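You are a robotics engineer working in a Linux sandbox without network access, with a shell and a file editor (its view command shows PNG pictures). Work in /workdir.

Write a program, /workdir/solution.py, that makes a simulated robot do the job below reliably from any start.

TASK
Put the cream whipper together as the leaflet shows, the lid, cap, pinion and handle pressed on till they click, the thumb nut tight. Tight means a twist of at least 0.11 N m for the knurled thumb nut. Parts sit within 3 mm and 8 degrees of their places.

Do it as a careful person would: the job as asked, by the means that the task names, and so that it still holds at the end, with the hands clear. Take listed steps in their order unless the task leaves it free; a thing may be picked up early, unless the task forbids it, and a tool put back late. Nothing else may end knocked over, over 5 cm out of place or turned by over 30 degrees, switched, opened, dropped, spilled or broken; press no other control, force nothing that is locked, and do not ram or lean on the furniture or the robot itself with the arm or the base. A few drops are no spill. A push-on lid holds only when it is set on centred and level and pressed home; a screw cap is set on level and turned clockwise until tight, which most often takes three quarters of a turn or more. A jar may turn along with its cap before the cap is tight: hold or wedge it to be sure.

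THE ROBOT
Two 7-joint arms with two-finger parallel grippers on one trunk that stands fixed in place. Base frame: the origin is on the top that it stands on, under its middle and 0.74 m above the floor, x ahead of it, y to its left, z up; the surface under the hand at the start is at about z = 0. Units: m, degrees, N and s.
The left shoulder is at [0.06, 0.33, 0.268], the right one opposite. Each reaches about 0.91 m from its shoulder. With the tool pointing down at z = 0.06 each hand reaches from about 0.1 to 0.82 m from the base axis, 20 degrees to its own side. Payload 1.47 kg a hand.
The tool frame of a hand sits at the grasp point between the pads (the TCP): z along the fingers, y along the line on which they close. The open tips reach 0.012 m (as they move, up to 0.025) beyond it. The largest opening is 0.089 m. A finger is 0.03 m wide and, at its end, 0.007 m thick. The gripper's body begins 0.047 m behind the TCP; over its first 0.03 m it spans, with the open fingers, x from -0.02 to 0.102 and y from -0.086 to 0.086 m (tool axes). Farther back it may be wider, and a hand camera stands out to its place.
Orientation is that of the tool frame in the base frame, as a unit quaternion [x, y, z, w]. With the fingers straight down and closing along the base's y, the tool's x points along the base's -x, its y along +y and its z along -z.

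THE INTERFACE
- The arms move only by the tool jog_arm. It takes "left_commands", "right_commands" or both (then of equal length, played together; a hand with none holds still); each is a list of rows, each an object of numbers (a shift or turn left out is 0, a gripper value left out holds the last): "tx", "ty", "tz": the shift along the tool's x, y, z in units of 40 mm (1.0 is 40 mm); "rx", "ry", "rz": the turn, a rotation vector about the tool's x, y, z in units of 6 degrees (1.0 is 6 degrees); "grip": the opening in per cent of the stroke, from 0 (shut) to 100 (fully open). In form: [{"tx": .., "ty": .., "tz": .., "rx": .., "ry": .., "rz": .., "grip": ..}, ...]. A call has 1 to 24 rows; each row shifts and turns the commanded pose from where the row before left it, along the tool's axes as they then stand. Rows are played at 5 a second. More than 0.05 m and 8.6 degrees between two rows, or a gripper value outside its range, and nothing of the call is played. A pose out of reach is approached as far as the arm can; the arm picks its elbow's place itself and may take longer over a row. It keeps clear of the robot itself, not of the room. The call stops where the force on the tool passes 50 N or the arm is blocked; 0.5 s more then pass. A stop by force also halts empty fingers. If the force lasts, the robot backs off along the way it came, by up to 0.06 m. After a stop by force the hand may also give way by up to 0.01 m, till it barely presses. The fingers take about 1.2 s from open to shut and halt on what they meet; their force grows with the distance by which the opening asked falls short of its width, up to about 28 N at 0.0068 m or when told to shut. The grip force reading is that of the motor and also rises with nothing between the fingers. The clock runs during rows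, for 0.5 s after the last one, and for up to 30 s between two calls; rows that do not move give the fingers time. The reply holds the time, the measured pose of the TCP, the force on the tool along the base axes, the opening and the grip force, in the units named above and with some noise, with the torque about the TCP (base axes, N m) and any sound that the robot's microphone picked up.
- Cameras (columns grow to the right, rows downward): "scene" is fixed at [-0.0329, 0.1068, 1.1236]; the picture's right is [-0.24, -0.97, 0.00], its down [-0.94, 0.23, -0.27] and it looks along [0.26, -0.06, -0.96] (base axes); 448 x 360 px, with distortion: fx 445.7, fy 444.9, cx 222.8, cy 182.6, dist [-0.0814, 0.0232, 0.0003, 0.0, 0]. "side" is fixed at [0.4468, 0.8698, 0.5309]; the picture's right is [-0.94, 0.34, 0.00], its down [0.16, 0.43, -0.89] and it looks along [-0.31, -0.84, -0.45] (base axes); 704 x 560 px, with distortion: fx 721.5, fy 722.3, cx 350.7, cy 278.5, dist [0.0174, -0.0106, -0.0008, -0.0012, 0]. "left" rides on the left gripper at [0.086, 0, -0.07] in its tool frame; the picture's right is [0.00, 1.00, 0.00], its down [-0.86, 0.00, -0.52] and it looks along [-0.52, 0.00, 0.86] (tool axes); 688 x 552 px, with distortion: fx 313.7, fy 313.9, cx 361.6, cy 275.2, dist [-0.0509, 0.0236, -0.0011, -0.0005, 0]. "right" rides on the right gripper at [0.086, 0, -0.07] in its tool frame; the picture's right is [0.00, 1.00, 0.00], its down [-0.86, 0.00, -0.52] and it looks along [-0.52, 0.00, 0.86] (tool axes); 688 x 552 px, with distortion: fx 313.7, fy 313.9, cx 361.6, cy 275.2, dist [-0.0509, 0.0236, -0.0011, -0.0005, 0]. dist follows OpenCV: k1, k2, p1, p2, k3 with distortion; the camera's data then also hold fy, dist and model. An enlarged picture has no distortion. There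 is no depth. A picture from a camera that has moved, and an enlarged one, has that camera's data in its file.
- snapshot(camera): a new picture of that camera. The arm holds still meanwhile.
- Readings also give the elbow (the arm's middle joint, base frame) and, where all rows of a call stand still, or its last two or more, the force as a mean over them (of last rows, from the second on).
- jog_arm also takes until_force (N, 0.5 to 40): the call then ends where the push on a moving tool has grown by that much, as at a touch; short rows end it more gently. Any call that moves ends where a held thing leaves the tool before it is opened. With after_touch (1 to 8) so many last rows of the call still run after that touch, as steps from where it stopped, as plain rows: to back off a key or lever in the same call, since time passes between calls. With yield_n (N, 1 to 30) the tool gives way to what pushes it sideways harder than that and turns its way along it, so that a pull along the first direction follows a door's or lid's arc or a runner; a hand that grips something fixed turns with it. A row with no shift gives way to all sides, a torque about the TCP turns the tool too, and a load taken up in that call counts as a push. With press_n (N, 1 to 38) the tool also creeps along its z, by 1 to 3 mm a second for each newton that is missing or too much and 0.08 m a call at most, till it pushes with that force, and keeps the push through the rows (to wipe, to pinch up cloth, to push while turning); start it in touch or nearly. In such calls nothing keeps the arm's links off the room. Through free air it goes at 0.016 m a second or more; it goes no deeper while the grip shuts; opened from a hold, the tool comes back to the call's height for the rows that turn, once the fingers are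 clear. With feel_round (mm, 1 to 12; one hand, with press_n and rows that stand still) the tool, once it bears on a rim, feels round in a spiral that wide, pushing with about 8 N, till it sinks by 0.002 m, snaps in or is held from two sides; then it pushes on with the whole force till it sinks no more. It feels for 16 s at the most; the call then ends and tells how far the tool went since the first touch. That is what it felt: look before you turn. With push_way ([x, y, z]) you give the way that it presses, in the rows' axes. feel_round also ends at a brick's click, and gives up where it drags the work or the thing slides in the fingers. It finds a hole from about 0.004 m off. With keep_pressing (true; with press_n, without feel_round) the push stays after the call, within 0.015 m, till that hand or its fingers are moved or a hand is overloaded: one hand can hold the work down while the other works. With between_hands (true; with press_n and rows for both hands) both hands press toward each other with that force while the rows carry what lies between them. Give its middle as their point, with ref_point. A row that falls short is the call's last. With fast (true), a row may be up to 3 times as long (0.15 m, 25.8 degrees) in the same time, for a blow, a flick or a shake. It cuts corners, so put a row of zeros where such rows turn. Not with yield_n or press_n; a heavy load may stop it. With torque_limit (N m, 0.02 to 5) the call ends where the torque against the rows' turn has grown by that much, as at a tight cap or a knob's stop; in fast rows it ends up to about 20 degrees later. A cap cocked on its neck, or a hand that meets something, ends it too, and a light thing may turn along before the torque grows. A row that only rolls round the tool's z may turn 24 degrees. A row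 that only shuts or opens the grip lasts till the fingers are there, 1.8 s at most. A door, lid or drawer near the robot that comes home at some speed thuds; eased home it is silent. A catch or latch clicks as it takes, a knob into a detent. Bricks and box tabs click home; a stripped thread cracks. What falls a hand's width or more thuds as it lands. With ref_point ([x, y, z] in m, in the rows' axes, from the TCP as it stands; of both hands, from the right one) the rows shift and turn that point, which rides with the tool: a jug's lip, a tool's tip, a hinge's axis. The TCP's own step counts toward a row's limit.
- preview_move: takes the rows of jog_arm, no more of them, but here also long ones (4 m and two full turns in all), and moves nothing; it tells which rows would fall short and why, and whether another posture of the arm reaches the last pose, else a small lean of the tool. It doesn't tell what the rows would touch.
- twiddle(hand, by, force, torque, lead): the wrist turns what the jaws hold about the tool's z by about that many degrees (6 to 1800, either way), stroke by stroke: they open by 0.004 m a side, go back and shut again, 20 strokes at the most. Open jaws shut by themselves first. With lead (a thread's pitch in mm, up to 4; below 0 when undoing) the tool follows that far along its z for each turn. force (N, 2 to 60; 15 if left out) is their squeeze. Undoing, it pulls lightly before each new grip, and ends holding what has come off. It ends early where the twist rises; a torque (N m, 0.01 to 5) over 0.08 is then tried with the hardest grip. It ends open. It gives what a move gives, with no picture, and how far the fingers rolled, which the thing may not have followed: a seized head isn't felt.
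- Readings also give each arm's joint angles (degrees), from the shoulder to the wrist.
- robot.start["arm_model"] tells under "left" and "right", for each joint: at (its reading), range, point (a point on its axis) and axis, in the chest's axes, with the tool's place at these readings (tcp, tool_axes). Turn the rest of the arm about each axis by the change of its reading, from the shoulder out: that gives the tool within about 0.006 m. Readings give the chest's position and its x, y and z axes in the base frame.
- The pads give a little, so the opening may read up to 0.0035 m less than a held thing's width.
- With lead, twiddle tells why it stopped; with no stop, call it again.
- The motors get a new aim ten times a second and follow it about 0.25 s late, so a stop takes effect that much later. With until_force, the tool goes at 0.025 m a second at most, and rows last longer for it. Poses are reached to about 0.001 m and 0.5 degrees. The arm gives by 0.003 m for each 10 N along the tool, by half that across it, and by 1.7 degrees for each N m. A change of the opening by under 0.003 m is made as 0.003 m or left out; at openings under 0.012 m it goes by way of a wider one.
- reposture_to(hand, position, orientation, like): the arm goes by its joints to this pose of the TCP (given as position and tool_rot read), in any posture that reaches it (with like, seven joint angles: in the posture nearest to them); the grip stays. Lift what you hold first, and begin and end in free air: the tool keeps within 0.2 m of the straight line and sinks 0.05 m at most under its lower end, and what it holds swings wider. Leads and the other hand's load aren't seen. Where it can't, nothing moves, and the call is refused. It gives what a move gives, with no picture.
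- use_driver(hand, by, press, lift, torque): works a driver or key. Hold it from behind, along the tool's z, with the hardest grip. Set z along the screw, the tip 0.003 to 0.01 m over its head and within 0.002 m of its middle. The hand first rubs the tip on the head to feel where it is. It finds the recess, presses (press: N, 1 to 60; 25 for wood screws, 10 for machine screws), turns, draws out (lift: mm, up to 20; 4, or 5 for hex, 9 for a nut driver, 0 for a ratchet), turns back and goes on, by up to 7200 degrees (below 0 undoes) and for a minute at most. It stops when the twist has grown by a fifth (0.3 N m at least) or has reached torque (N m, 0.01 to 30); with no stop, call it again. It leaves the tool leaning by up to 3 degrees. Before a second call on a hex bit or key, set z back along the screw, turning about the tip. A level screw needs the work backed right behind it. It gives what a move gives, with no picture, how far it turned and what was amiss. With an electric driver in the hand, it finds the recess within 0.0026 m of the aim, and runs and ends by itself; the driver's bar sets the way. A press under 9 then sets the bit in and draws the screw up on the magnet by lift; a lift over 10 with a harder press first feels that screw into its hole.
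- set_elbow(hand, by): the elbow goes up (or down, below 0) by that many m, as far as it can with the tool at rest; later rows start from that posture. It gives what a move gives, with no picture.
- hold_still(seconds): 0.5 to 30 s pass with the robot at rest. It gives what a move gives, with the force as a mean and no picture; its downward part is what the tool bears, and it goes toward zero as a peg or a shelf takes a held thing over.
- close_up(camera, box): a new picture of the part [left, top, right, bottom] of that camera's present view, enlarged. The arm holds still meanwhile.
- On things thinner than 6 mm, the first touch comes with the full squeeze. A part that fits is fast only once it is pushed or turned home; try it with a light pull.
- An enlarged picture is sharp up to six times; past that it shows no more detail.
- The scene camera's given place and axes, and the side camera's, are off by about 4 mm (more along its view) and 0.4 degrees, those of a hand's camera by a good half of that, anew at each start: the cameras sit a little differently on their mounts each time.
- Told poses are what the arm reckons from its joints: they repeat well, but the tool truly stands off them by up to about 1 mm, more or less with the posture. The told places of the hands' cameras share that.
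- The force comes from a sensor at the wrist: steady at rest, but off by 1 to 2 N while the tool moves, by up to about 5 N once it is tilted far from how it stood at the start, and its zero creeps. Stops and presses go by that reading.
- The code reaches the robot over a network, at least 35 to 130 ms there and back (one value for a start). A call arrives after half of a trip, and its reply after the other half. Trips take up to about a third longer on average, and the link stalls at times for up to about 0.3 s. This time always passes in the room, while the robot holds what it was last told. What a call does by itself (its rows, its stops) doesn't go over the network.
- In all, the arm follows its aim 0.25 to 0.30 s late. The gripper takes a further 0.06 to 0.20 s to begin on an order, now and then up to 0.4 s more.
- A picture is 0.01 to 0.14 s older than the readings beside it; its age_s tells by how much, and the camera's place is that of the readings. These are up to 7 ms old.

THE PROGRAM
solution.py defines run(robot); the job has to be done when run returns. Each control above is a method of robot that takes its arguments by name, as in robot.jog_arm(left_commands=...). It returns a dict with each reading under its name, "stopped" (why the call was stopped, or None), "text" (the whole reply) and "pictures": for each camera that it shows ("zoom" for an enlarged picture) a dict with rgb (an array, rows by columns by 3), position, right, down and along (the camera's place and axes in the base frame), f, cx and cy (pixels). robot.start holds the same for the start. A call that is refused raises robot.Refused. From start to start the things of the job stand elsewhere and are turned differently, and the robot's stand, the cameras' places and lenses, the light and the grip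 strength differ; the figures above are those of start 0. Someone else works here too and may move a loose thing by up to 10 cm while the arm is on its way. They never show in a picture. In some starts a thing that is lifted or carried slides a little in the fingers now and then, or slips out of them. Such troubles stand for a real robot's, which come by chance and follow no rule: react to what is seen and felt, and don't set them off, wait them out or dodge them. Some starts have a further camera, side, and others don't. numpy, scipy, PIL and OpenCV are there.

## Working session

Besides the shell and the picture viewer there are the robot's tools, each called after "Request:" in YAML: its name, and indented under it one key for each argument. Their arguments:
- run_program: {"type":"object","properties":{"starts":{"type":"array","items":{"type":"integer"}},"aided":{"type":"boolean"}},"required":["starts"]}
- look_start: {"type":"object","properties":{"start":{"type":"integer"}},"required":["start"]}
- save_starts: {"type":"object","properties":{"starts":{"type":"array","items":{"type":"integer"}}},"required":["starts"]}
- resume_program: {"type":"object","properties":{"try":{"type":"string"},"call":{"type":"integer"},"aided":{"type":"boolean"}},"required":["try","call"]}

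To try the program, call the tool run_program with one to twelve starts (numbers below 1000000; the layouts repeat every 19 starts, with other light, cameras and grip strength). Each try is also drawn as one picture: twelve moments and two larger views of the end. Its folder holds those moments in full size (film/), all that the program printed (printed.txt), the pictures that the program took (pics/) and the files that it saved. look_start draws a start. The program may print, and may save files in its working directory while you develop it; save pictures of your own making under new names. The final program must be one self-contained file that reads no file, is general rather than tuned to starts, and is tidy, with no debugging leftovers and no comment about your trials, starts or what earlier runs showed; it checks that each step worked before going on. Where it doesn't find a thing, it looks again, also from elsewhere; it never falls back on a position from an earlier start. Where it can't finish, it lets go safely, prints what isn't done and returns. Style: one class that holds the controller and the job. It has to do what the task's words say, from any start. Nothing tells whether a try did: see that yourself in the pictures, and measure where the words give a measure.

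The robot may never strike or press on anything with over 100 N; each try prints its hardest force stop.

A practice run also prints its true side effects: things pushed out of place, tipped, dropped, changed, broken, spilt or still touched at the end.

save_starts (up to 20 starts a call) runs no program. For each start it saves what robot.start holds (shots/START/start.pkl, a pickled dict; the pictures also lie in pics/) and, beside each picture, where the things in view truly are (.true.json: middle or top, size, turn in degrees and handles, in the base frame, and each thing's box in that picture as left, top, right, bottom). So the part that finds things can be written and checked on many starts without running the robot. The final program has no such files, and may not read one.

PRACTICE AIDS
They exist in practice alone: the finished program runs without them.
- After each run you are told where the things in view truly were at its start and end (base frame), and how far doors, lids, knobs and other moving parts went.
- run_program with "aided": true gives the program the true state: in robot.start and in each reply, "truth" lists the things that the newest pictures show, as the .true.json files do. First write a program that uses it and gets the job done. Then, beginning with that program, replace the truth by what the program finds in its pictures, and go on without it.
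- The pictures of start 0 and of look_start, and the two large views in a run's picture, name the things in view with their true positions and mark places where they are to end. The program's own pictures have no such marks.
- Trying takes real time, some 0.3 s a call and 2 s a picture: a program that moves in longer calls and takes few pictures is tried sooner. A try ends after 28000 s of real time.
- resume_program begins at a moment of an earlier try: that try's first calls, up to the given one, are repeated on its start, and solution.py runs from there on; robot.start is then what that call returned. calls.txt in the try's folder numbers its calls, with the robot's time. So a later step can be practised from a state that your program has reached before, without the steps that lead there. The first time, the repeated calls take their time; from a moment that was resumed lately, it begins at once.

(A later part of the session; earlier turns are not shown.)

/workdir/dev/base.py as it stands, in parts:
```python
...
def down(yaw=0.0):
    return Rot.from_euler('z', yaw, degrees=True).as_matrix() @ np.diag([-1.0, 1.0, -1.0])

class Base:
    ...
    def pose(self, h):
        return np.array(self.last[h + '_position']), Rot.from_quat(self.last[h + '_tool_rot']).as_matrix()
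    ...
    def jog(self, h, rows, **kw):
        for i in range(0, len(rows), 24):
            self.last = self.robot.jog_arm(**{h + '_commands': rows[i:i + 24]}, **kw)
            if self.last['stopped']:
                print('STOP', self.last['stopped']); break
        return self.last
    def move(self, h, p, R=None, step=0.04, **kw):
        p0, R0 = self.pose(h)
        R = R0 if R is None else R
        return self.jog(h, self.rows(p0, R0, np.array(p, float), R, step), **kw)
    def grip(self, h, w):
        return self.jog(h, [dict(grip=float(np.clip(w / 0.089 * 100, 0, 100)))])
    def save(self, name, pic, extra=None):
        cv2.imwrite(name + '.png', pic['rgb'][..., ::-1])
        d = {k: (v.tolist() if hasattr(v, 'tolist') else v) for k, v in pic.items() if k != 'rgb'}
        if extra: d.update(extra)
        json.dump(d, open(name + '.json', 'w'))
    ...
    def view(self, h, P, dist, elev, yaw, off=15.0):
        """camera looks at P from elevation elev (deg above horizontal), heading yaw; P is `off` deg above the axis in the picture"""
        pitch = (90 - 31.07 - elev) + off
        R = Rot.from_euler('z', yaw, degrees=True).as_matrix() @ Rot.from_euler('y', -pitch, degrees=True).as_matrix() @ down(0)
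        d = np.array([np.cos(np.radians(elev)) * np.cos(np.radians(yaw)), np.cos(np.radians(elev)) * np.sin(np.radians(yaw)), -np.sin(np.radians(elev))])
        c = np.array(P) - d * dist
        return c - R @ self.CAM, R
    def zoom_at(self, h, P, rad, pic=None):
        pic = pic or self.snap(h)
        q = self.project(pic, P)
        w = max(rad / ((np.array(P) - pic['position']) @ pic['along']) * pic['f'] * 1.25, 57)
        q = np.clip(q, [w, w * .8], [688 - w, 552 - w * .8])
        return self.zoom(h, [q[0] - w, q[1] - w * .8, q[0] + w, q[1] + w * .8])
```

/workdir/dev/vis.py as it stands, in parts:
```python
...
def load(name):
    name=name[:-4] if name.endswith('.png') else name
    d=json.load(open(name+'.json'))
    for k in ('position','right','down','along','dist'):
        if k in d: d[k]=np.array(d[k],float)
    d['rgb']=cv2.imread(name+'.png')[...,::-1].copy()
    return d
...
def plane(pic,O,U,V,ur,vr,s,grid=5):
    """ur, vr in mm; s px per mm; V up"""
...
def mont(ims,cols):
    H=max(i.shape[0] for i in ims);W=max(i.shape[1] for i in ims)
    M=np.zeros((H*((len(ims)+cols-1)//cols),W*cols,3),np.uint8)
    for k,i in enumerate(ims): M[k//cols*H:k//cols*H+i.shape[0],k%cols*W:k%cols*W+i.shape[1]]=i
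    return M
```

View /workdir/v/a.png

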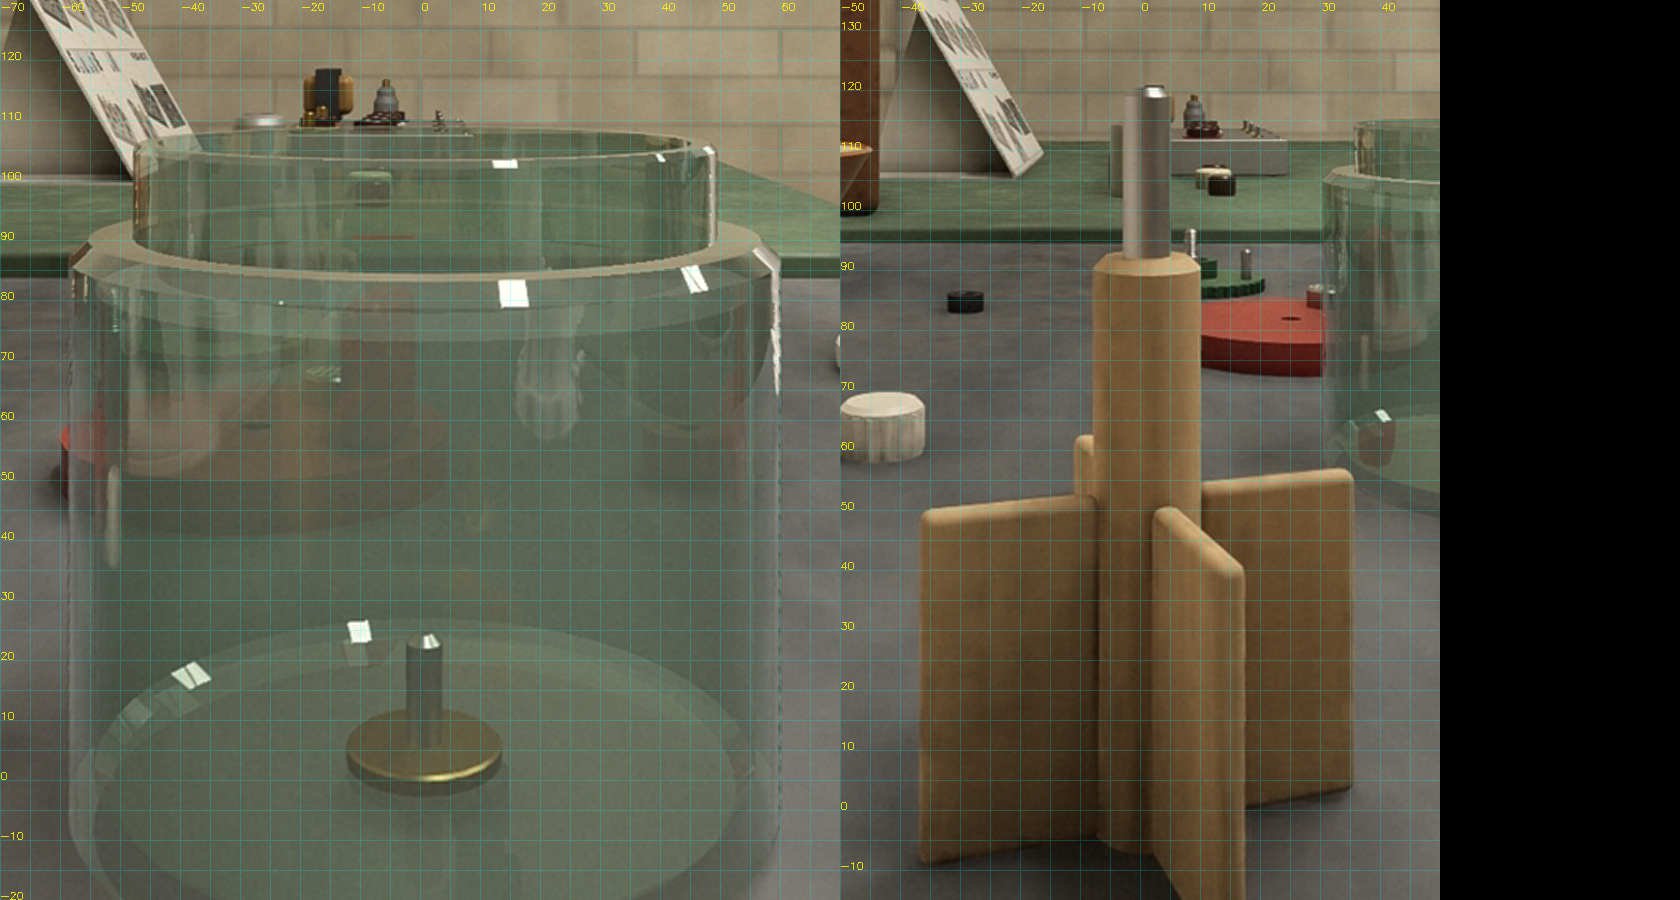

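View /workdir/v/b.png

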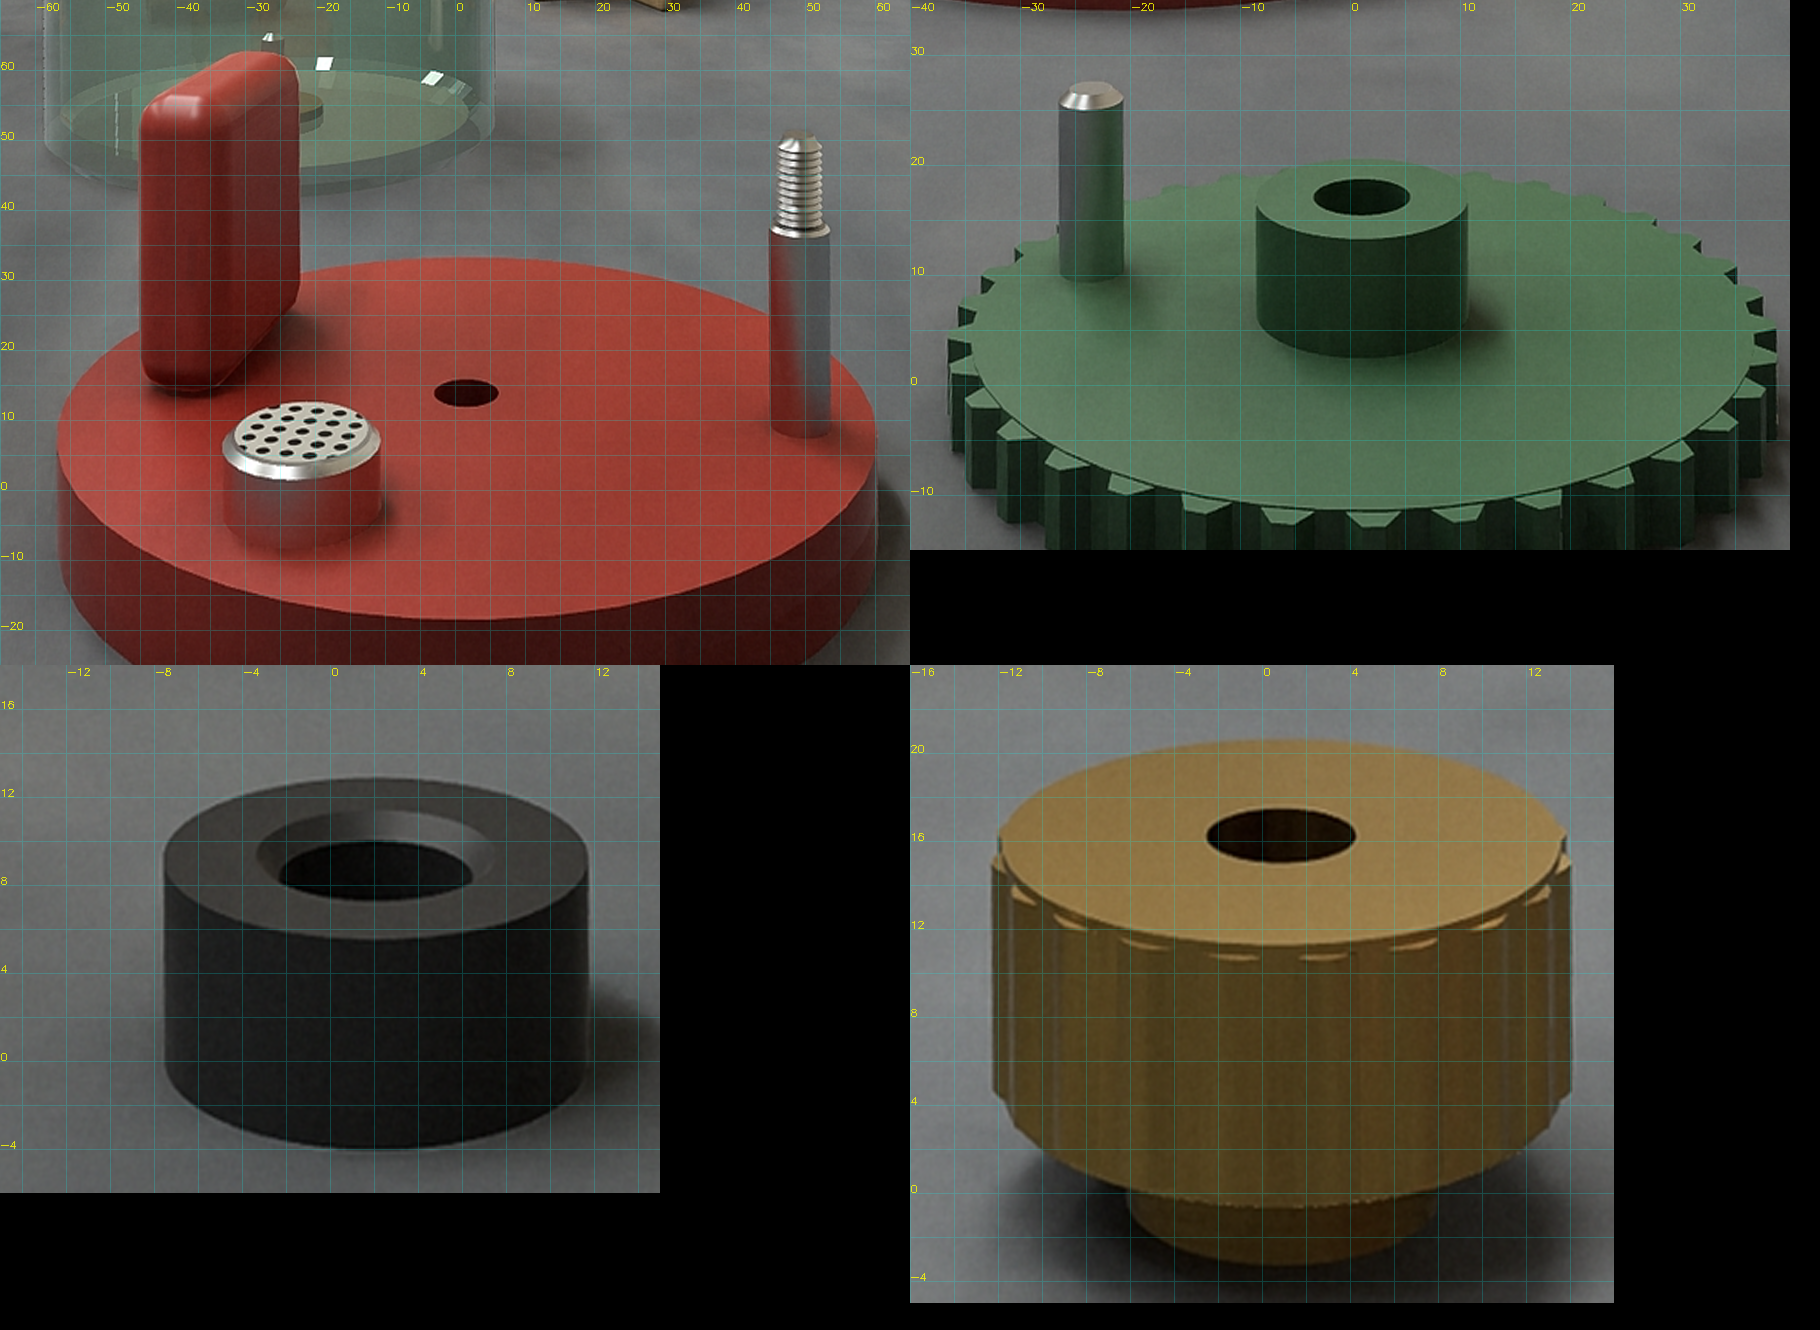

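```bash
cd /workdir; cat > dev/e6.py <<'E'
def run(robot):
    np.set_printoptions(precision=2,suppress=True,linewidth=200)
    b = Base(robot)
    def go(h,p,R,like=None):
        try:
            b.last=robot.reposture_to(hand=h,position=list(map(float,p)),orientation=Rot.from_matrix(R).as_quat().tolist(),**({'like':like} if like else {}))
            print(h,b.last['t'],b.last[h+'_joint angles'],b.last['stopped']); return True
        except robot.Refused as e: print('refused',e); return False
    go('right',[0.35,-0.15,0.2],down(90),[30,-20,0,130,0,70,100])
    p,R=b.view('left',[0.35,-0.15,0.28],0.38,10,-90,0)
    go('left',p,R)
    for w in (0.089,0.03):
        b.grip('right',w)
        b.save('gA%d'%(w*1000),b.zoom_at('left',[0.35,-0.15,0.28],0.15),dict(tcp=b.last['right_position']))
    go('right',[0.35,-0.15,0.2],down(0),[30,-20,0,130,0,70,-150])
    b.save('gB',b.zoom_at('left',[0.35,-0.15,0.28],0.15),dict(tcp=b.last['right_position']))
    go('right',[0.35,-0.15,0.2],down(90),[30,-20,0,130,0,70,100])
    go('right',[0.35,-0.15,0.2],down(-90),[30,-20,0,130,0,70,-60])
    for w in (0.089,0.05,0.02):
        b.grip('right',w)
        b.save('gC%d'%(w*1000),b.zoom_at('left',[0.35,-0.15,0.28],0.15),dict(tcp=b.last['right_position']))
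    go('right',[0.3,-0.5,0.3],down(-90),[-30,-20,0,130,0,70,-60])
    h='left'
    go(h,[0.3,0.12,0.25],down(180),[40,-20,0,130,0,70,40])
    p=np.array([0.3,0.12,0.25]);R=down(180)
    for d in (1,-1):
        for i in range(14):
            b.jog(h,[dict(tx=d*0.3/40)]);p=p+R[:,0]*0.0003*d
            print('x',(p*1e3),(b.pose(h)[0]-p)*1e3,b.last[h+'_joint angles'],b.last[h+'_tool_rot'])
    for i in range(6):
        b.jog(h,[dict(tz=-.25),dict(tz=0),dict(tz=.25)])
        print('updown',(b.pose(h)[0]-p)*1e3,b.last[h+'_joint angles'])
    for i in range(6):
        b.jog(h,[dict(tz=-.25,tx=0.3/40),dict(tz=0),dict(tz=.25)]);p=p+R[:,0]*0.0003
        print('updown+x',(b.pose(h)[0]-p)*1e3,b.last[h+'_joint angles'])
    go(h,[0.35,0.33,0.25],down(180),[0,-20,0,130,0,70,0])
    b.move(h,[0.33,0.33,0.04],down(180))
    for w in (0.089,0.07,0.05,0.03,0.02,0.01,0.0):
        b.grip(h,w); b.move(h,[0.33,0.33,0.031],down(180))
        r=b.jog(h,[dict(tz=0.1)]*8,until_force=3)
        print(w,r[h+'_grip_width'],r[h+'_position'],r[h+'_wrist_force'],r['t'])
        r=b.jog(h,[dict(tz=0)]*3)
        print('   ',r[h+'_position'],r[h+'_wrist_force'])
        r=b.jog(h,[dict(tz=-0.25)])
        print('   ',r[h+'_position'],r[h+'_wrist_force'])
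E
cat dev/base.py dev/e6.py > solution.py
```

```text
(no output)
```

Request:
run_program:
  starts: [8]
  aided: true

```text
start 8: the program ran to its end; ended at 121 s after 101 calls; force stops 0; side effects: none; picture: runs/007_start8/film.png
truly, at the start (base frame, m): whipper jar middle [0.284, -0.006, 0.055], turned -44.0 degrees; wooden dasher middle [0.398, 0.198, 0.062], turned -161.0 degrees; rubber sealing ring middle [0.45, 0.383, 0.004], turned -99.0 degrees; black spacer middle [0.492, -0.295, 0.005], turned -62.0 degrees; crank wheel middle [0.367, -0.367, 0.012], turned 160.0 degrees; whipper lid middle [0.333, -0.195, 0.028], turned -14.0 degrees; strainer cap middle [0.485, -0.028, 0.009], turned 151.0 degrees; brass pinion middle [0.225, 0.259, 0.01], turned 97.0 degrees; knurled thumb nut middle [0.208, -0.186, 0.008], turned 2.0 degrees; crank handle middle [0.247, 0.155, 0.009], turned 133.0 degrees; whipper leaflet middle [0.66, 0.184, 0.133], turned -93.0 degrees
truly, at the end (base frame, m): whipper jar middle [0.284, -0.006, 0.055], turned -44.0 degrees; wooden dasher middle [0.398, 0.198, 0.062], turned -161.0 degrees; rubber sealing ring middle [0.45, 0.383, 0.004], turned -99.0 degrees; black spacer middle [0.492, -0.295, 0.005], turned -62.0 degrees; crank wheel middle [0.367, -0.367, 0.012], turned 160.0 degrees; whipper lid middle [0.333, -0.195, 0.028], turned -14.0 degrees; strainer cap middle [0.485, -0.028, 0.009], turned 151.0 degrees; brass pinion middle [0.225, 0.259, 0.01], turned 97.0 degrees; knurled thumb nut middle [0.208, -0.186, 0.008], turned 2.0 degrees; crank handle middle [0.247, 0.155, 0.009], turned 133.0 degrees; whipper leaflet middle [0.66, 0.184, 0.133], turned -93.0 degrees; ribbed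 dairy paddle middle [0.682, 0.54, 0.005], turned -95.0 degrees
.3, 141.4, 5.6, 69.4, 36.1]
updown+x [-0.7 -0.5 -0.1] [28.9, -31.1, 10.4, 141.4, 5.6, 69.4, 36.1]
updown+x [-0.5 -0.4 -0.3] [28.8, -31.0, 10.5, 141.4, 5.6, 69.4, 36.0]
updown+x [ 0.2  0.  -0.1] [28.6, -30.9, 10.5, 141.3, 5.6, 69.3, 35.9]
left 79.6 [0.1, -37.2, -0.2, 146.0, 0.0, 71.2, 0.2] None
STOP stopped in row 7 (left hand): the force on the tool changed by as much as was asked; the commanded pose now lies on the row's line, as far along as the tool got
0.089 0.0888 [0.331, 0.3295, 0.0125] [0.3, 0.2, 0.7] 85.1
    [0.3307, 0.3295, 0.0125] [0.2, 0.2, 0.8]
    [0.3296, 0.3303, 0.0227] [-0.2, 0.2, 0.1]
STOP stopped in row 5 (left hand): the force on the tool changed by as much as was asked; the commanded pose now lies on the row's line, as far along as the tool got
0.07 0.07 [0.3304, 0.3294, 0.0189] [-1.3, 0.8, 2.4] 90.8
    [0.3303, 0.3294, 0.019] [-0.3, 0.1, 0.4]
    [0.3299, 0.3293, 0.0287] [-0.5, 0.1, 0.1]
STOP stopped in row 4 (left hand): the force on the tool changed by as much as was asked; the commanded pose now lies on the row's line, as far along as the tool got
0.05 0.05 [0.3307, 0.3307, 0.0232] [-0.7, -0.2, 1.3] 96.4
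    [0.3307, 0.3307, 0.0232] [-0.4, -0.1, 1.0]
    [0.3304, 0.3307, 0.0324] [-0.2, 0.2, -0.1]
STOP stopped in row 4 (left hand): the force on the tool changed by as much as was asked; the commanded pose now lies on the row's line, as far along as the tool got
0.03 0.03 [0.3299, 0.3299, 0.025] [-0.3, 0.2, 1.0] 101.9
    [0.3299, 0.3299, 0.025] [-0.1, 0.3, 0.7]
    [0.3296, 0.3294, 0.0346] [-0.2, 0.6, 0.0]
STOP stopped in row 3 (left hand): the force on the tool changed by as much as was asked; the commanded pose now lies on the row's line, as far along as the tool got
0.02 0.02 [0.3297, 0.3304, 0.0254] [-0.5, -0.1, 1.2] 107.1
    [0.3297, 0.3304, 0.0254] [-0.3, 0.0, 0.6]
    [0.3304, 0.3306, 0.0355] [-0.4, 0.2, 0.4]
STOP stopped in row 3 (left hand): the force on the tool changed by as much as was asked; the commanded pose now lies on the row's line, as far along as the tool got
0.01 0.0099 [0.3302, 0.3294, 0.0253] [-0.1, 0.2, 0.1] 112.6
    [0.3302, 0.3294, 0.0252] [0.1, 0.4, 0.1]
    [0.3298, 0.3294, 0.0346] [0.0, 0.5, 0.0]
STOP stopped in row 3 (left hand): the force on the tool changed by as much as was asked; the commanded pose now lies on the row's line, as far along as the tool got
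0.0 0.0 [0.3297, 0.3304, 0.0245] [0.1, 0.1, 0.3] 118.3
    [0.3295, 0.3305, 0.0245] [0.3, 0.2, 0.1]
    [0.3293, 0.3304, 0.0343] [0.0, 0.1, 0.0]
```

```bash
cd /workdir; D=$(ls -d runs/* | tail -1); head -52 $D/printed.txt; cat > dev/t.py <<E
import sys; sys.path.insert(0,'dev')
from vis import *
D='$D/'
def S(n):
    p=load(D+n); return plane(p,p['tcp'],[-1,0,0],[0,0,1],(-120,120),(-35,200),2.5,10)
cv2.imwrite('v/a.png',mont([S(n) for n in ('gA89','gA30','gB','gC89','gC50','gC20')],3))
E
python3 dev/t.py
```

```text
right 5.8 [16.0, -24.1, 14.6, 144.4, 7.1, 59.2, 115.6] None
left 10.9 [-13.9, -38.4, 15.4, 138.7, 58.6, 85.5, 79.1] None
right 20.1 [43.8, -23.8, -11.1, 144.5, -5.1, 59.0, -143.7] None
right 26.2 [15.9, -24.2, 14.8, 144.5, 6.9, 59.2, 116.0] None
right 30.4 [42.2, -23.8, -9.7, 144.6, -4.3, 58.9, -54.4] None
right 37.6 [11.8, -46.2, -32.9, 136.1, -23.0, 85.3, -100.3] None
left 39.5 [29.9, -31.1, 9.7, 141.5, 5.1, 69.4, 36.4] None
x [300.3 120.  250. ] [-0.1 -0.3  0.3] [29.8, -31.2, 9.7, 141.5, 5.2, 69.4, 36.5] [1.0, 0.002, 0.0, -0.001]
x [300.6 120.  250. ] [-0.4 -0.3  0.3] [29.8, -31.2, 9.7, 141.5, 5.2, 69.4, 36.5] [1.0, 0.002, 0.0, -0.001]
x [300.9 120.  250. ] [ 0.3 -0.1  0.2] [29.7, -31.0, 9.7, 141.4, 5.2, 69.3, 36.4] [1.0, 0.002, 0.0, -0.001]
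x [301.2 120.  250. ] [-0.1 -0.1  0.2] [29.7, -31.0, 9.7, 141.4, 5.2, 69.3, 36.4] [1.0, 0.002, 0.0, -0.001]
x [301.5 120.  250. ] [-0.4 -0.1  0.2] [29.7, -31.0, 9.7, 141.4, 5.2, 69.3, 36.4] [1.0, 0.002, 0.0, -0.001]
x [301.8 120.  250. ] [ 0.4 -0.3  0. ] [29.7, -30.8, 9.6, 141.3, 5.2, 69.3, 36.4] [1.0, 0.002, 0.0, -0.001]
x [302.1 120.  250. ] [ 0.1 -0.3  0.1] [29.7, -30.8, 9.6, 141.3, 5.2, 69.3, 36.4] [1.0, 0.002, 0.0, -0.001]
x [302.4 120.  250. ] [-0.2 -0.3  0.1] [29.7, -30.8, 9.6, 141.3, 5.2, 69.3, 36.4] [1.0, 0.002, 0.0, -0.001]
x [302.7 120.  250. ] [ 0.5 -0.2 -0.1] [29.6, -30.6, 9.6, 141.2, 5.1, 69.2, 36.3] [1.0, 0.002, 0.0, -0.001]
x [303. 120. 250.] [ 0.2 -0.2 -0.1] [29.6, -30.7, 9.6, 141.2, 5.1, 69.2, 36.3] [1.0, 0.002, 0.0, -0.001]
x [303.3 120.  250. ] [-0.1 -0.2 -0.1] [29.6, -30.7, 9.6, 141.2, 5.1, 69.2, 36.3] [1.0, 0.002, 0.0, -0.001]
x [303.6 120.  250. ] [-0.4 -0.2 -0.1] [29.6, -30.7, 9.6, 141.2, 5.1, 69.2, 36.3] [1.0, 0.002, 0.0, -0.001]
x [303.9 120.  250. ] [ 0.4 -0.1 -0.1] [29.6, -30.5, 9.5, 141.1, 5.1, 69.2, 36.2] [1.0, 0.002, 0.0, -0.001]
x [304.2 120.  250. ] [-0.  -0.1 -0.1] [29.6, -30.5, 9.5, 141.1, 5.1, 69.1, 36.2] [1.0, 0.002, 0.0, -0.001]
x [303.9 120.  250. ] [ 0.3 -0.1 -0.1] [29.6, -30.5, 9.5, 141.1, 5.1, 69.1, 36.2] [1.0, 0.002, 0.0, -0.001]
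x [303.6 120.  250. ] [ 0.6 -0.1 -0.1] [29.6, -30.5, 9.5, 141.1, 5.1, 69.1, 36.2] [1.0, 0.002, 0.0, -0.001]
x [303.3 120.  250. ] [-0.4 -0.2 -0.1] [29.6, -30.7, 9.6, 141.2, 5.1, 69.2, 36.3] [1.0, 0.002, 0.0, -0.001]
x [303. 120. 250.] [-0.  -0.2 -0.1] [29.6, -30.7, 9.6, 141.2, 5.1, 69.2, 36.3] [1.0, 0.002, 0.0, -0.001]
x [302.7 120.  250. ] [ 0.3 -0.2 -0.1] [29.6, -30.7, 9.6, 141.2, 5.1, 69.2, 36.3] [1.0, 0.002, 0.0, -0.001]
x [302.4 120.  250. ] [-0.3 -0.2 -0.2] [29.7, -30.8, 9.6, 141.3, 5.2, 69.2, 36.4] [1.0, 0.002, 0.0, -0.001]
x [302.1 120.  250. ] [ 0.1 -0.2 -0.2] [29.7, -30.8, 9.6, 141.3, 5.2, 69.2, 36.4] [1.0, 0.002, 0.0, -0.001]
x [301.8 120.  250. ] [ 0.4 -0.2 -0.2] [29.7, -30.8, 9.6, 141.3, 5.2, 69.2, 36.4] [1.0, 0.002, 0.0, -0.001]
x [301.5 120.  250. ] [ 0.7 -0.2 -0.2] [29.7, -30.8, 9.6, 141.3, 5.2, 69.2, 36.4] [1.0, 0.002, 0.0, -0.001]
x [301.2 120.  250. ] [-0.  -0.1 -0.1] [29.7, -31.0, 9.7, 141.5, 5.2, 69.3, 36.4] [1.0, 0.002, 0.0, -0.001]
x [300.9 120.  250. ] [ 0.4 -0.1  0. ] [29.7, -31.0, 9.7, 141.4, 5.2, 69.3, 36.4] [1.0, 0.002, 0.0, -0.001]
x [300.6 120.  250. ] [ 0.7 -0.1  0. ] [29.7, -31.0, 9.7, 141.5, 5.2, 69.3, 36.4] [1.0, 0.002, 0.0, -0.001]
x [300.3 120.  250. ] [-0.1 -0.1 -0.3] [29.8, -31.2, 9.8, 141.6, 5.3, 69.3, 36.5] [1.0, 0.002, 0.0, -0.001]
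x [300. 120. 250.] [ 0.3 -0.1 -0.3] [29.8, -31.2, 9.7, 141.6, 5.3, 69.3, 36.5] [1.0, 0.002, 0.0, -0.001]
updown [ 0.4 -0.2  0. ] [29.7, -31.1, 9.8, 141.5, 5.3, 69.4, 36.4]
updown [ 0.1  0.2 -0.1] [29.6, -31.2, 9.9, 141.5, 5.3, 69.5, 36.4]
updown [ 0.3  0.  -0.1] [29.5, -31.2, 9.9, 141.5, 5.4, 69.4, 36.4]
updown [ 0.2  0.2 -0.6] [29.4, -31.2, 10.0, 141.6, 5.4, 69.4, 36.3]
updown [ 0.2  0.3 -0.1] [29.3, -31.2, 10.1, 141.5, 5.5, 69.5, 36.3]
updown [0.2 0.  0. ] [29.2, -31.2, 10.2, 141.5, 5.5, 69.4, 36.3]
updown+x [ 0.1  0.1 -0.4] [29.1, -31.2, 10.2, 141.5, 5.5, 69.4, 36.2]
updown+x [-0.   0.  -0.5] [29.0, -31.1, 10.2, 141.5, 5.5, 69.4, 36.1]
updown+x [-0.1 -0.1 -0.4] [28.9, -31.1, 10.3, 141.4, 5.6, 69.4, 36.1]
updown+x [-0.7 -0.5 -0.1] [28.9, -31.1, 10.4, 141.4, 5.6, 69.4, 36.1]
updown+x [-0.5 -0.4 -0.3] [28.8, -31.0, 10.5, 141.4, 5.6, 69.4, 36.0]
updown+x [ 0.2  0.  -0.1] [28.6, -30.9, 10.5, 141.3, 5.6, 69.3, 35.9]
left 79.6 [0.1, -37.2, -0.2, 146.0, 0.0, 71.2, 0.2] None
STOP stopped in row 7 (left hand): the force on the tool changed by as much as was asked; the commanded pose now lies on the row's line, as far along as the tool got
0.089 0.0888 [0.331, 0.3295, 0.0125] [0.3, 0.2, 0.7] 85.1
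    [0.3307, 0.3295, 0.0125] [0.2, 0.2, 0.8]
    [0.3296, 0.3303, 0.0227] [-0.2, 0.2, 0.1]
```

View /workdir/v/a.png

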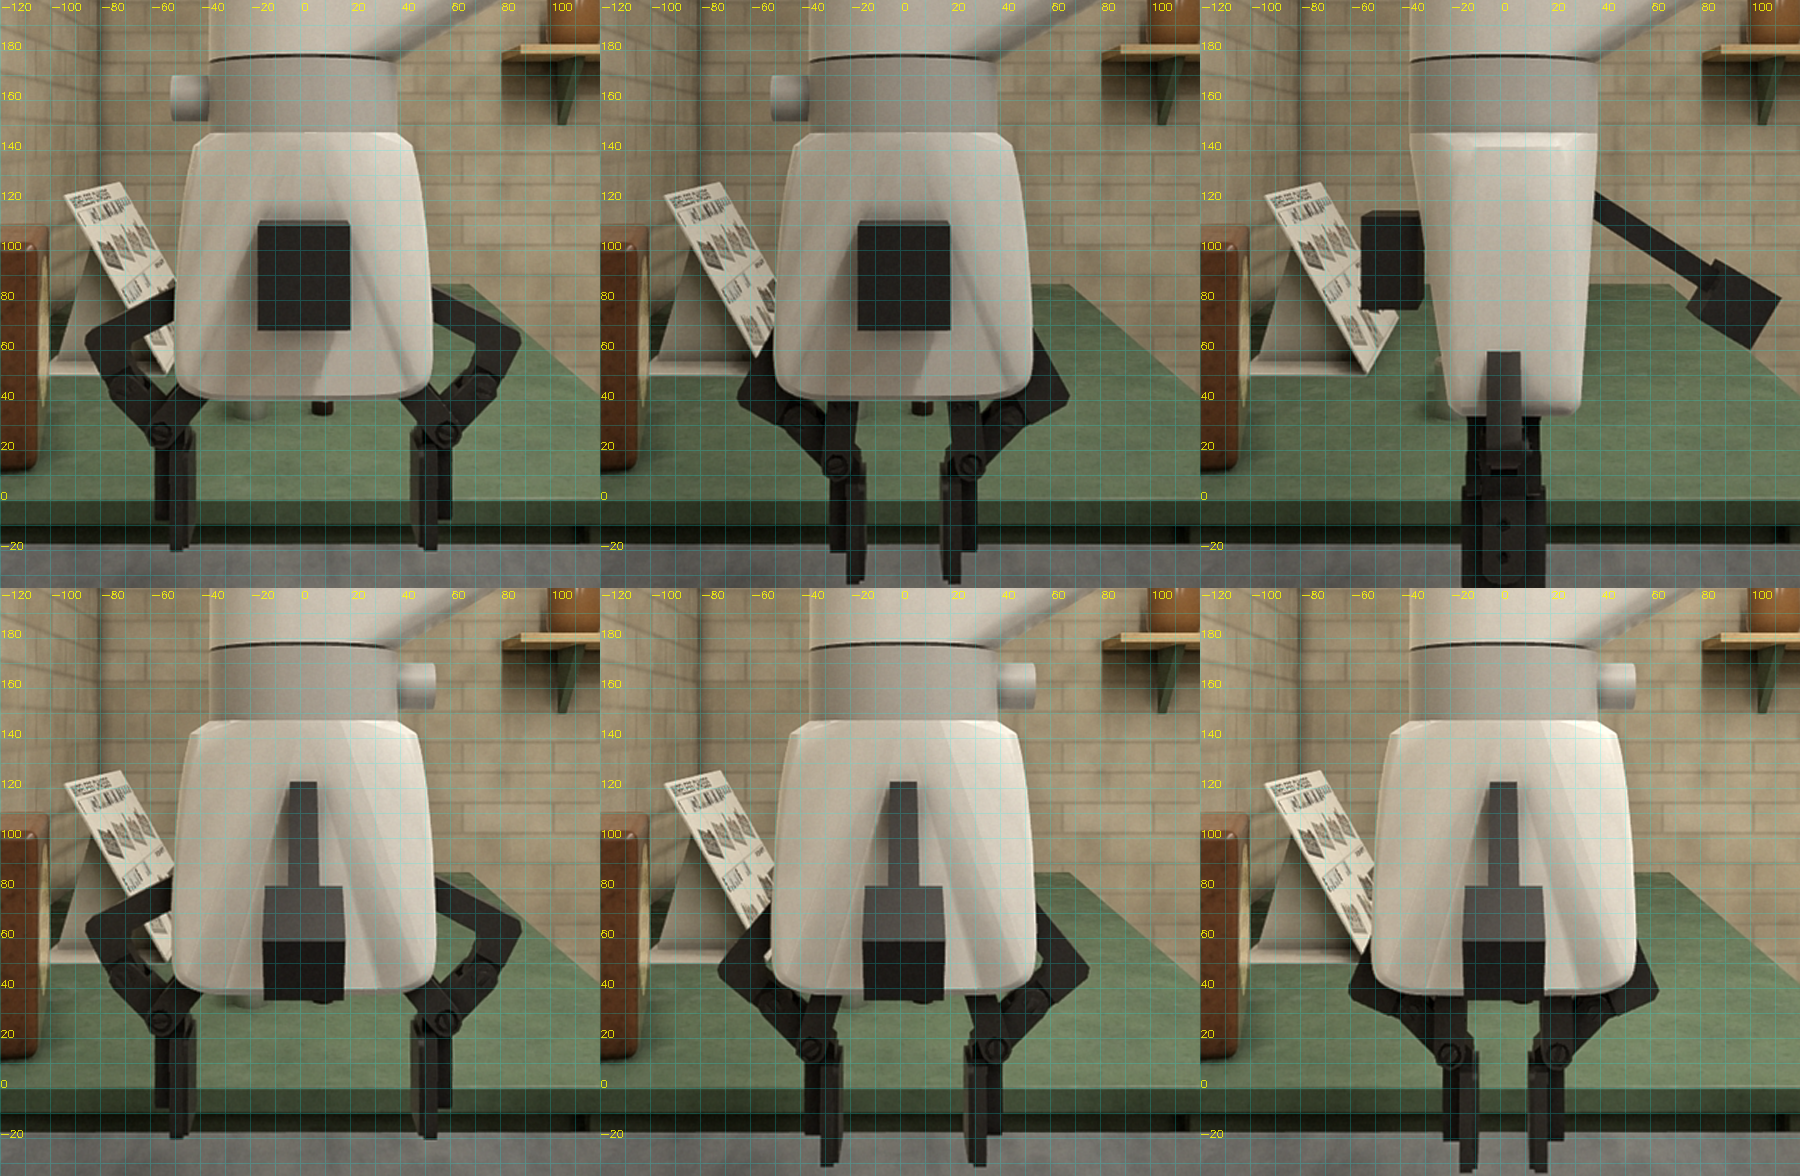

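```bash
cd /workdir; cat > dev/t.py <<'E'
import sys,pickle; sys.path.insert(0,'dev')
from vis import *
np.set_printoptions(precision=4,suppress=True,linewidth=200)
for s in range(19):
    d=pickle.load(open(f'shots/{s}/start.pkl','rb'))
    for h in ('left','right'):
        m=d['arm_model'][h]; R=np.array(m['tool_axes']).T; p=np.array(d[h+'_position']); c=d['pictures'][h]
        print(s,h,(R.T@(c['position']-p)*1e3).round(1),R.T@c['along'],(R.T@c['right'])[[0,2]],c['f'],c['rgb'].shape[:2],p,m['point'][0],np.round(m['at'])) if s<6 else None
    print(s,d['chest position'],d['pictures']['scene']['position'],d['pictures']['scene']['f'],d['pictures']['side']['position'],d['pictures']['left']['f'],d['pictures']['left']['dist'][:2],d['left_position'],d['right_position'])
ims=[]
for s in (0,3,8,11):
    p=load(f'shots/{s}/pics/000_side'); ims.append(plane(p,[0,0,0],[-1,0,0],[0,0,1],(-150,250),(-30,600),1.1,50))
cv2.imwrite('v/a.png',mont(ims,4))
E
python3 dev/t.py
```

```text
0 left [ 86.6   0.8 -69.7] [-0.516   0.0003  0.8565] [ 0.0001 -0.0004] 313.7 (552, 688) [0.3802 0.0931 0.3478] [0.06, 0.33, 0.0] [  48.  -16.  -10.  113.   -3.   82. -141.]
0 right [ 86.2  -0.6 -69.8] [-0.5164  0.0004  0.8563] [ 0.0004 -0.0003] 313.7 (552, 688) [ 0.3518 -0.1709  0.3222] [0.06, -0.33, 0.0] [  61.  -32.  -25.  128.  -13.   82. -138.]
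0 [0.0, 0.0001, 0.268] [-0.0329  0.1068  1.1236] 445.7 [0.4468 0.8698 0.5309] 313.7 [-0.0509  0.0236] [0.3802, 0.0931, 0.3478] [0.3518, -0.1709, 0.3222]
1 left [ 85.    0.9 -69.7] [-0.5176 -0.0014  0.8557] [-0.0009  0.0011] 313.7 (552, 688) [0.3499 0.3025 0.3522] [0.06, 0.33, 0.0] [  69.  -52.  -37.  126.  -29.   99. -140.]
1 right [ 86.    0.1 -69.8] [-0.5176 -0.0016  0.8556] [-0.0012  0.0011] 313.7 (552, 688) [ 0.4595 -0.0548  0.3525] [0.06, -0.33, 0.0] [  27.    2.    8.   95.   -0.   84. -145.]
1 [-0.0002, -0.0001, 0.268] [-0.0006  0.0515  1.0629] 447.4 [0.4275 1.0169 0.3395] 313.7 [-0.0509  0.0236] [0.3499, 0.3025, 0.3522] [0.4595, -0.0548, 0.3525]
2 left [ 86.2  -1.3 -69.5] [-0.5171 -0.0009  0.856 ] [0.0013 0.0017] 313.7 (552, 688) [0.3239 0.4247 0.375 ] [0.06, 0.33, 0.0] [-47. -40.  17. 125.  11.  93. 147.]
2 right [ 85.   -0.1 -69.2] [-0.5168 -0.0009  0.8561] [0.0014 0.0019] 313.7 (552, 688) [0.3863 0.0614 0.281 ] [0.06, -0.33, 0.0] [  44.    6.    6.  101.   -1.   73. -129.]
2 [0.0, -0.0, 0.268] [-0.0513 -0.162   1.0681] 302.9 [0.5327 0.9712 0.3294] 313.7 [-0.0509  0.0236] [0.3239, 0.4247, 0.375] [0.3863, 0.0614, 0.281]
3 left [ 85.2  -1.1 -69.6] [-0.5164  0.0002  0.8564] [-0.0002 -0.0005] 313.7 (552, 688) [0.3657 0.1403 0.321 ] [0.06, 0.33, 0.0] [  61.  -26.  -24.  124.  -10.   80. -138.]
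3 right [ 85.1   0.1 -69.3] [-0.5162  0.0005  0.8565] [-0.0001 -0.0007] 313.7 (552, 688) [ 0.3296 -0.2119  0.3615] [0.06, -0.33, 0.0] [  62.  -40.  -25.  126.  -16.   92. -138.]
3 [-0.0004, 0.0001, 0.2681] [-0.0974  0.091   1.1071] 390.7 [0.6075 0.893  0.4938] 313.7 [-0.0509  0.0236] [0.3657, 0.1403, 0.321] [0.3296, -0.2119, 0.3615]
4 left [ 85.   -1.1 -70.1] [-0.5186 -0.0008  0.8551] [-0.0005  0.0007] 313.7 (552, 688) [0.3988 0.2347 0.3063] [0.06, 0.33, 0.0] [  82.  -43.  -47.  126.  -30.   86. -135.]
4 right [ 85.5   0.2 -69.6] [-0.5187 -0.0008  0.8549] [-0.0002  0.0008] 313.7 (552, 688) [ 0.3836 -0.0815  0.2871] [0.06, -0.33, 0.0] [  44.  -14.   -6.  121.   -1.   72. -141.]
4 [0.0002, -0.0002, 0.2679] [0.076  0.0343 1.1016] 348.7 [-1.3756 -1.2119  0.664 ] 313.7 [-0.0509  0.0236] [0.3988, 0.2347, 0.3063] [0.3836, -0.0815, 0.2871]
5 left [ 86.5  -0.5 -70. ] [-0.5179  0.0004  0.8555] [ 0.0007 -0.0001] 313.7 (552, 688) [0.3579 0.1589 0.3505] [0.06, 0.33, 0.0] [  61.  -29.  -24.  121.  -11.   86. -139.]
5 right [ 85.3  -0.4 -69.5] [-0.5177  0.0003  0.8556] [0.0008 0.0001] 313.7 (552, 688) [ 0.3725 -0.1214  0.3086] [0.06, -0.33, 0.0] [  52.  -21.  -15.  124.   -5.   77. -141.]
5 [0.0002, 0.0001, 0.268] [ 0.1061 -0.1757  1.1277] 340.1 [0.2496 0.9818 0.3809] 313.7 [-0.0509  0.0236] [0.3579, 0.1589, 0.3505] [0.3725, -0.1214, 0.3086]
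6 [-0.0001, 0.0001, 0.2681] [ 0.4578 -0.2422  1.1255] 315.6 [-0.5176 -2.0085  0.7166] 313.7 [-0.0509  0.0236] [0.3175, 0.0412, 0.3842] [0.4913, -0.3611, 0.2854]
7 [0.0, 0.0001, 0.268] [-0.014  -0.1038  1.0682] 377.1 [0.2408 0.9671 0.5008] 313.7 [-0.0509  0.0236] [0.3561, 0.1636, 0.3172] [0.3646, -0.1423, 0.3822]
8 [-0.0, -0.0, 0.268] [-0.0538  0.0064  1.0545] 360.1 [0.1539 0.8831 0.4962] 313.7 [-0.0509  0.0236] [0.3752, 0.1127, 0.3581] [0.3506, -0.1743, 0.3379]
9 [0.0001, 0.0001, 0.268] [ 0.0938 -0.0078  1.0832] 358.1 [0.6433 0.6568 0.5616] 313.7 [-0.0509  0.0236] [0.4623, -0.0235, 0.3221] [0.3778, -0.4527, 0.3787]
10 [-0.0002, -0.0001, 0.2678] [ 0.0936 -0.2777  1.1414] 292.2 [0.1063 0.9233 0.4929] 313.7 [-0.0509  0.0236] [0.3877, 0.0557, 0.3105] [0.3995, -0.3561, 0.2996]
11 [-0.0001, 0.0003, 0.2679] [ 0.0771 -0.0234  1.1441] 353.5 [0.6429 0.8147 0.4034] 313.7 [-0.0509  0.0236] [0.4624, 0.0242, 0.3843] [0.3413, -0.3125, 0.3386]
12 [-0.0001, -0.0002, 0.2681] [ 0.0106 -0.0221  1.1587] 394.0 [0.6622 0.8002 0.4803] 313.7 [-0.0509  0.0236] [0.5269, 0.0895, 0.3642] [0.3854, -0.257, 0.3265]
13 [-0.0002, -0.0, 0.268] [-0.0909  0.0923  1.1411] 447.4 [ 0.3707 -1.0216  0.3882] 313.7 [-0.0509  0.0236] [0.4627, 0.0179, 0.2987] [0.3802, -0.4421, 0.3687]
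14 [-0.0001, 0.0001, 0.2681] [ 0.3991 -0.0562  1.1337] 412.5 [-0.1324 -0.5672  0.8406] 313.7 [-0.0509  0.0236] [0.3902, 0.0346, 0.2957] [0.3686, -0.2788, 0.3635]
15 [0.0, -0.0001, 0.268] [0.0018 0.091  1.0644] 396.0 [ 0.1067 -0.7506  0.6481] 313.7 [-0.0509  0.0236] [0.3744, 0.1154, 0.3668] [0.3682, -0.1335, 0.3499]
16 [-0.0001, -0.0001, 0.2679] [0.1289 0.0789 1.1532] 304.2 [ 0.1584 -0.7931  0.541 ] 313.7 [-0.0509  0.0236] [0.3506, 0.1746, 0.3332] [0.4188, -0.1973, 0.315]
17 [-0.0, -0.0, 0.2679] [-0.0066 -0.1441  1.1802] 400.8 [0.3039 1.0422 0.3965] 313.7 [-0.0509  0.0236] [0.3807, 0.0925, 0.3034] [0.3708, -0.2772, 0.3148]
18 [-0.0, 0.0001, 0.2681] [-0.1408  0.1843  1.0816] 392.5 [0.5414 1.     0.4355] 313.7 [-0.0509  0.0236] [0.405, 0.224, 0.3236] [0.371, -0.1242, 0.3006]
```

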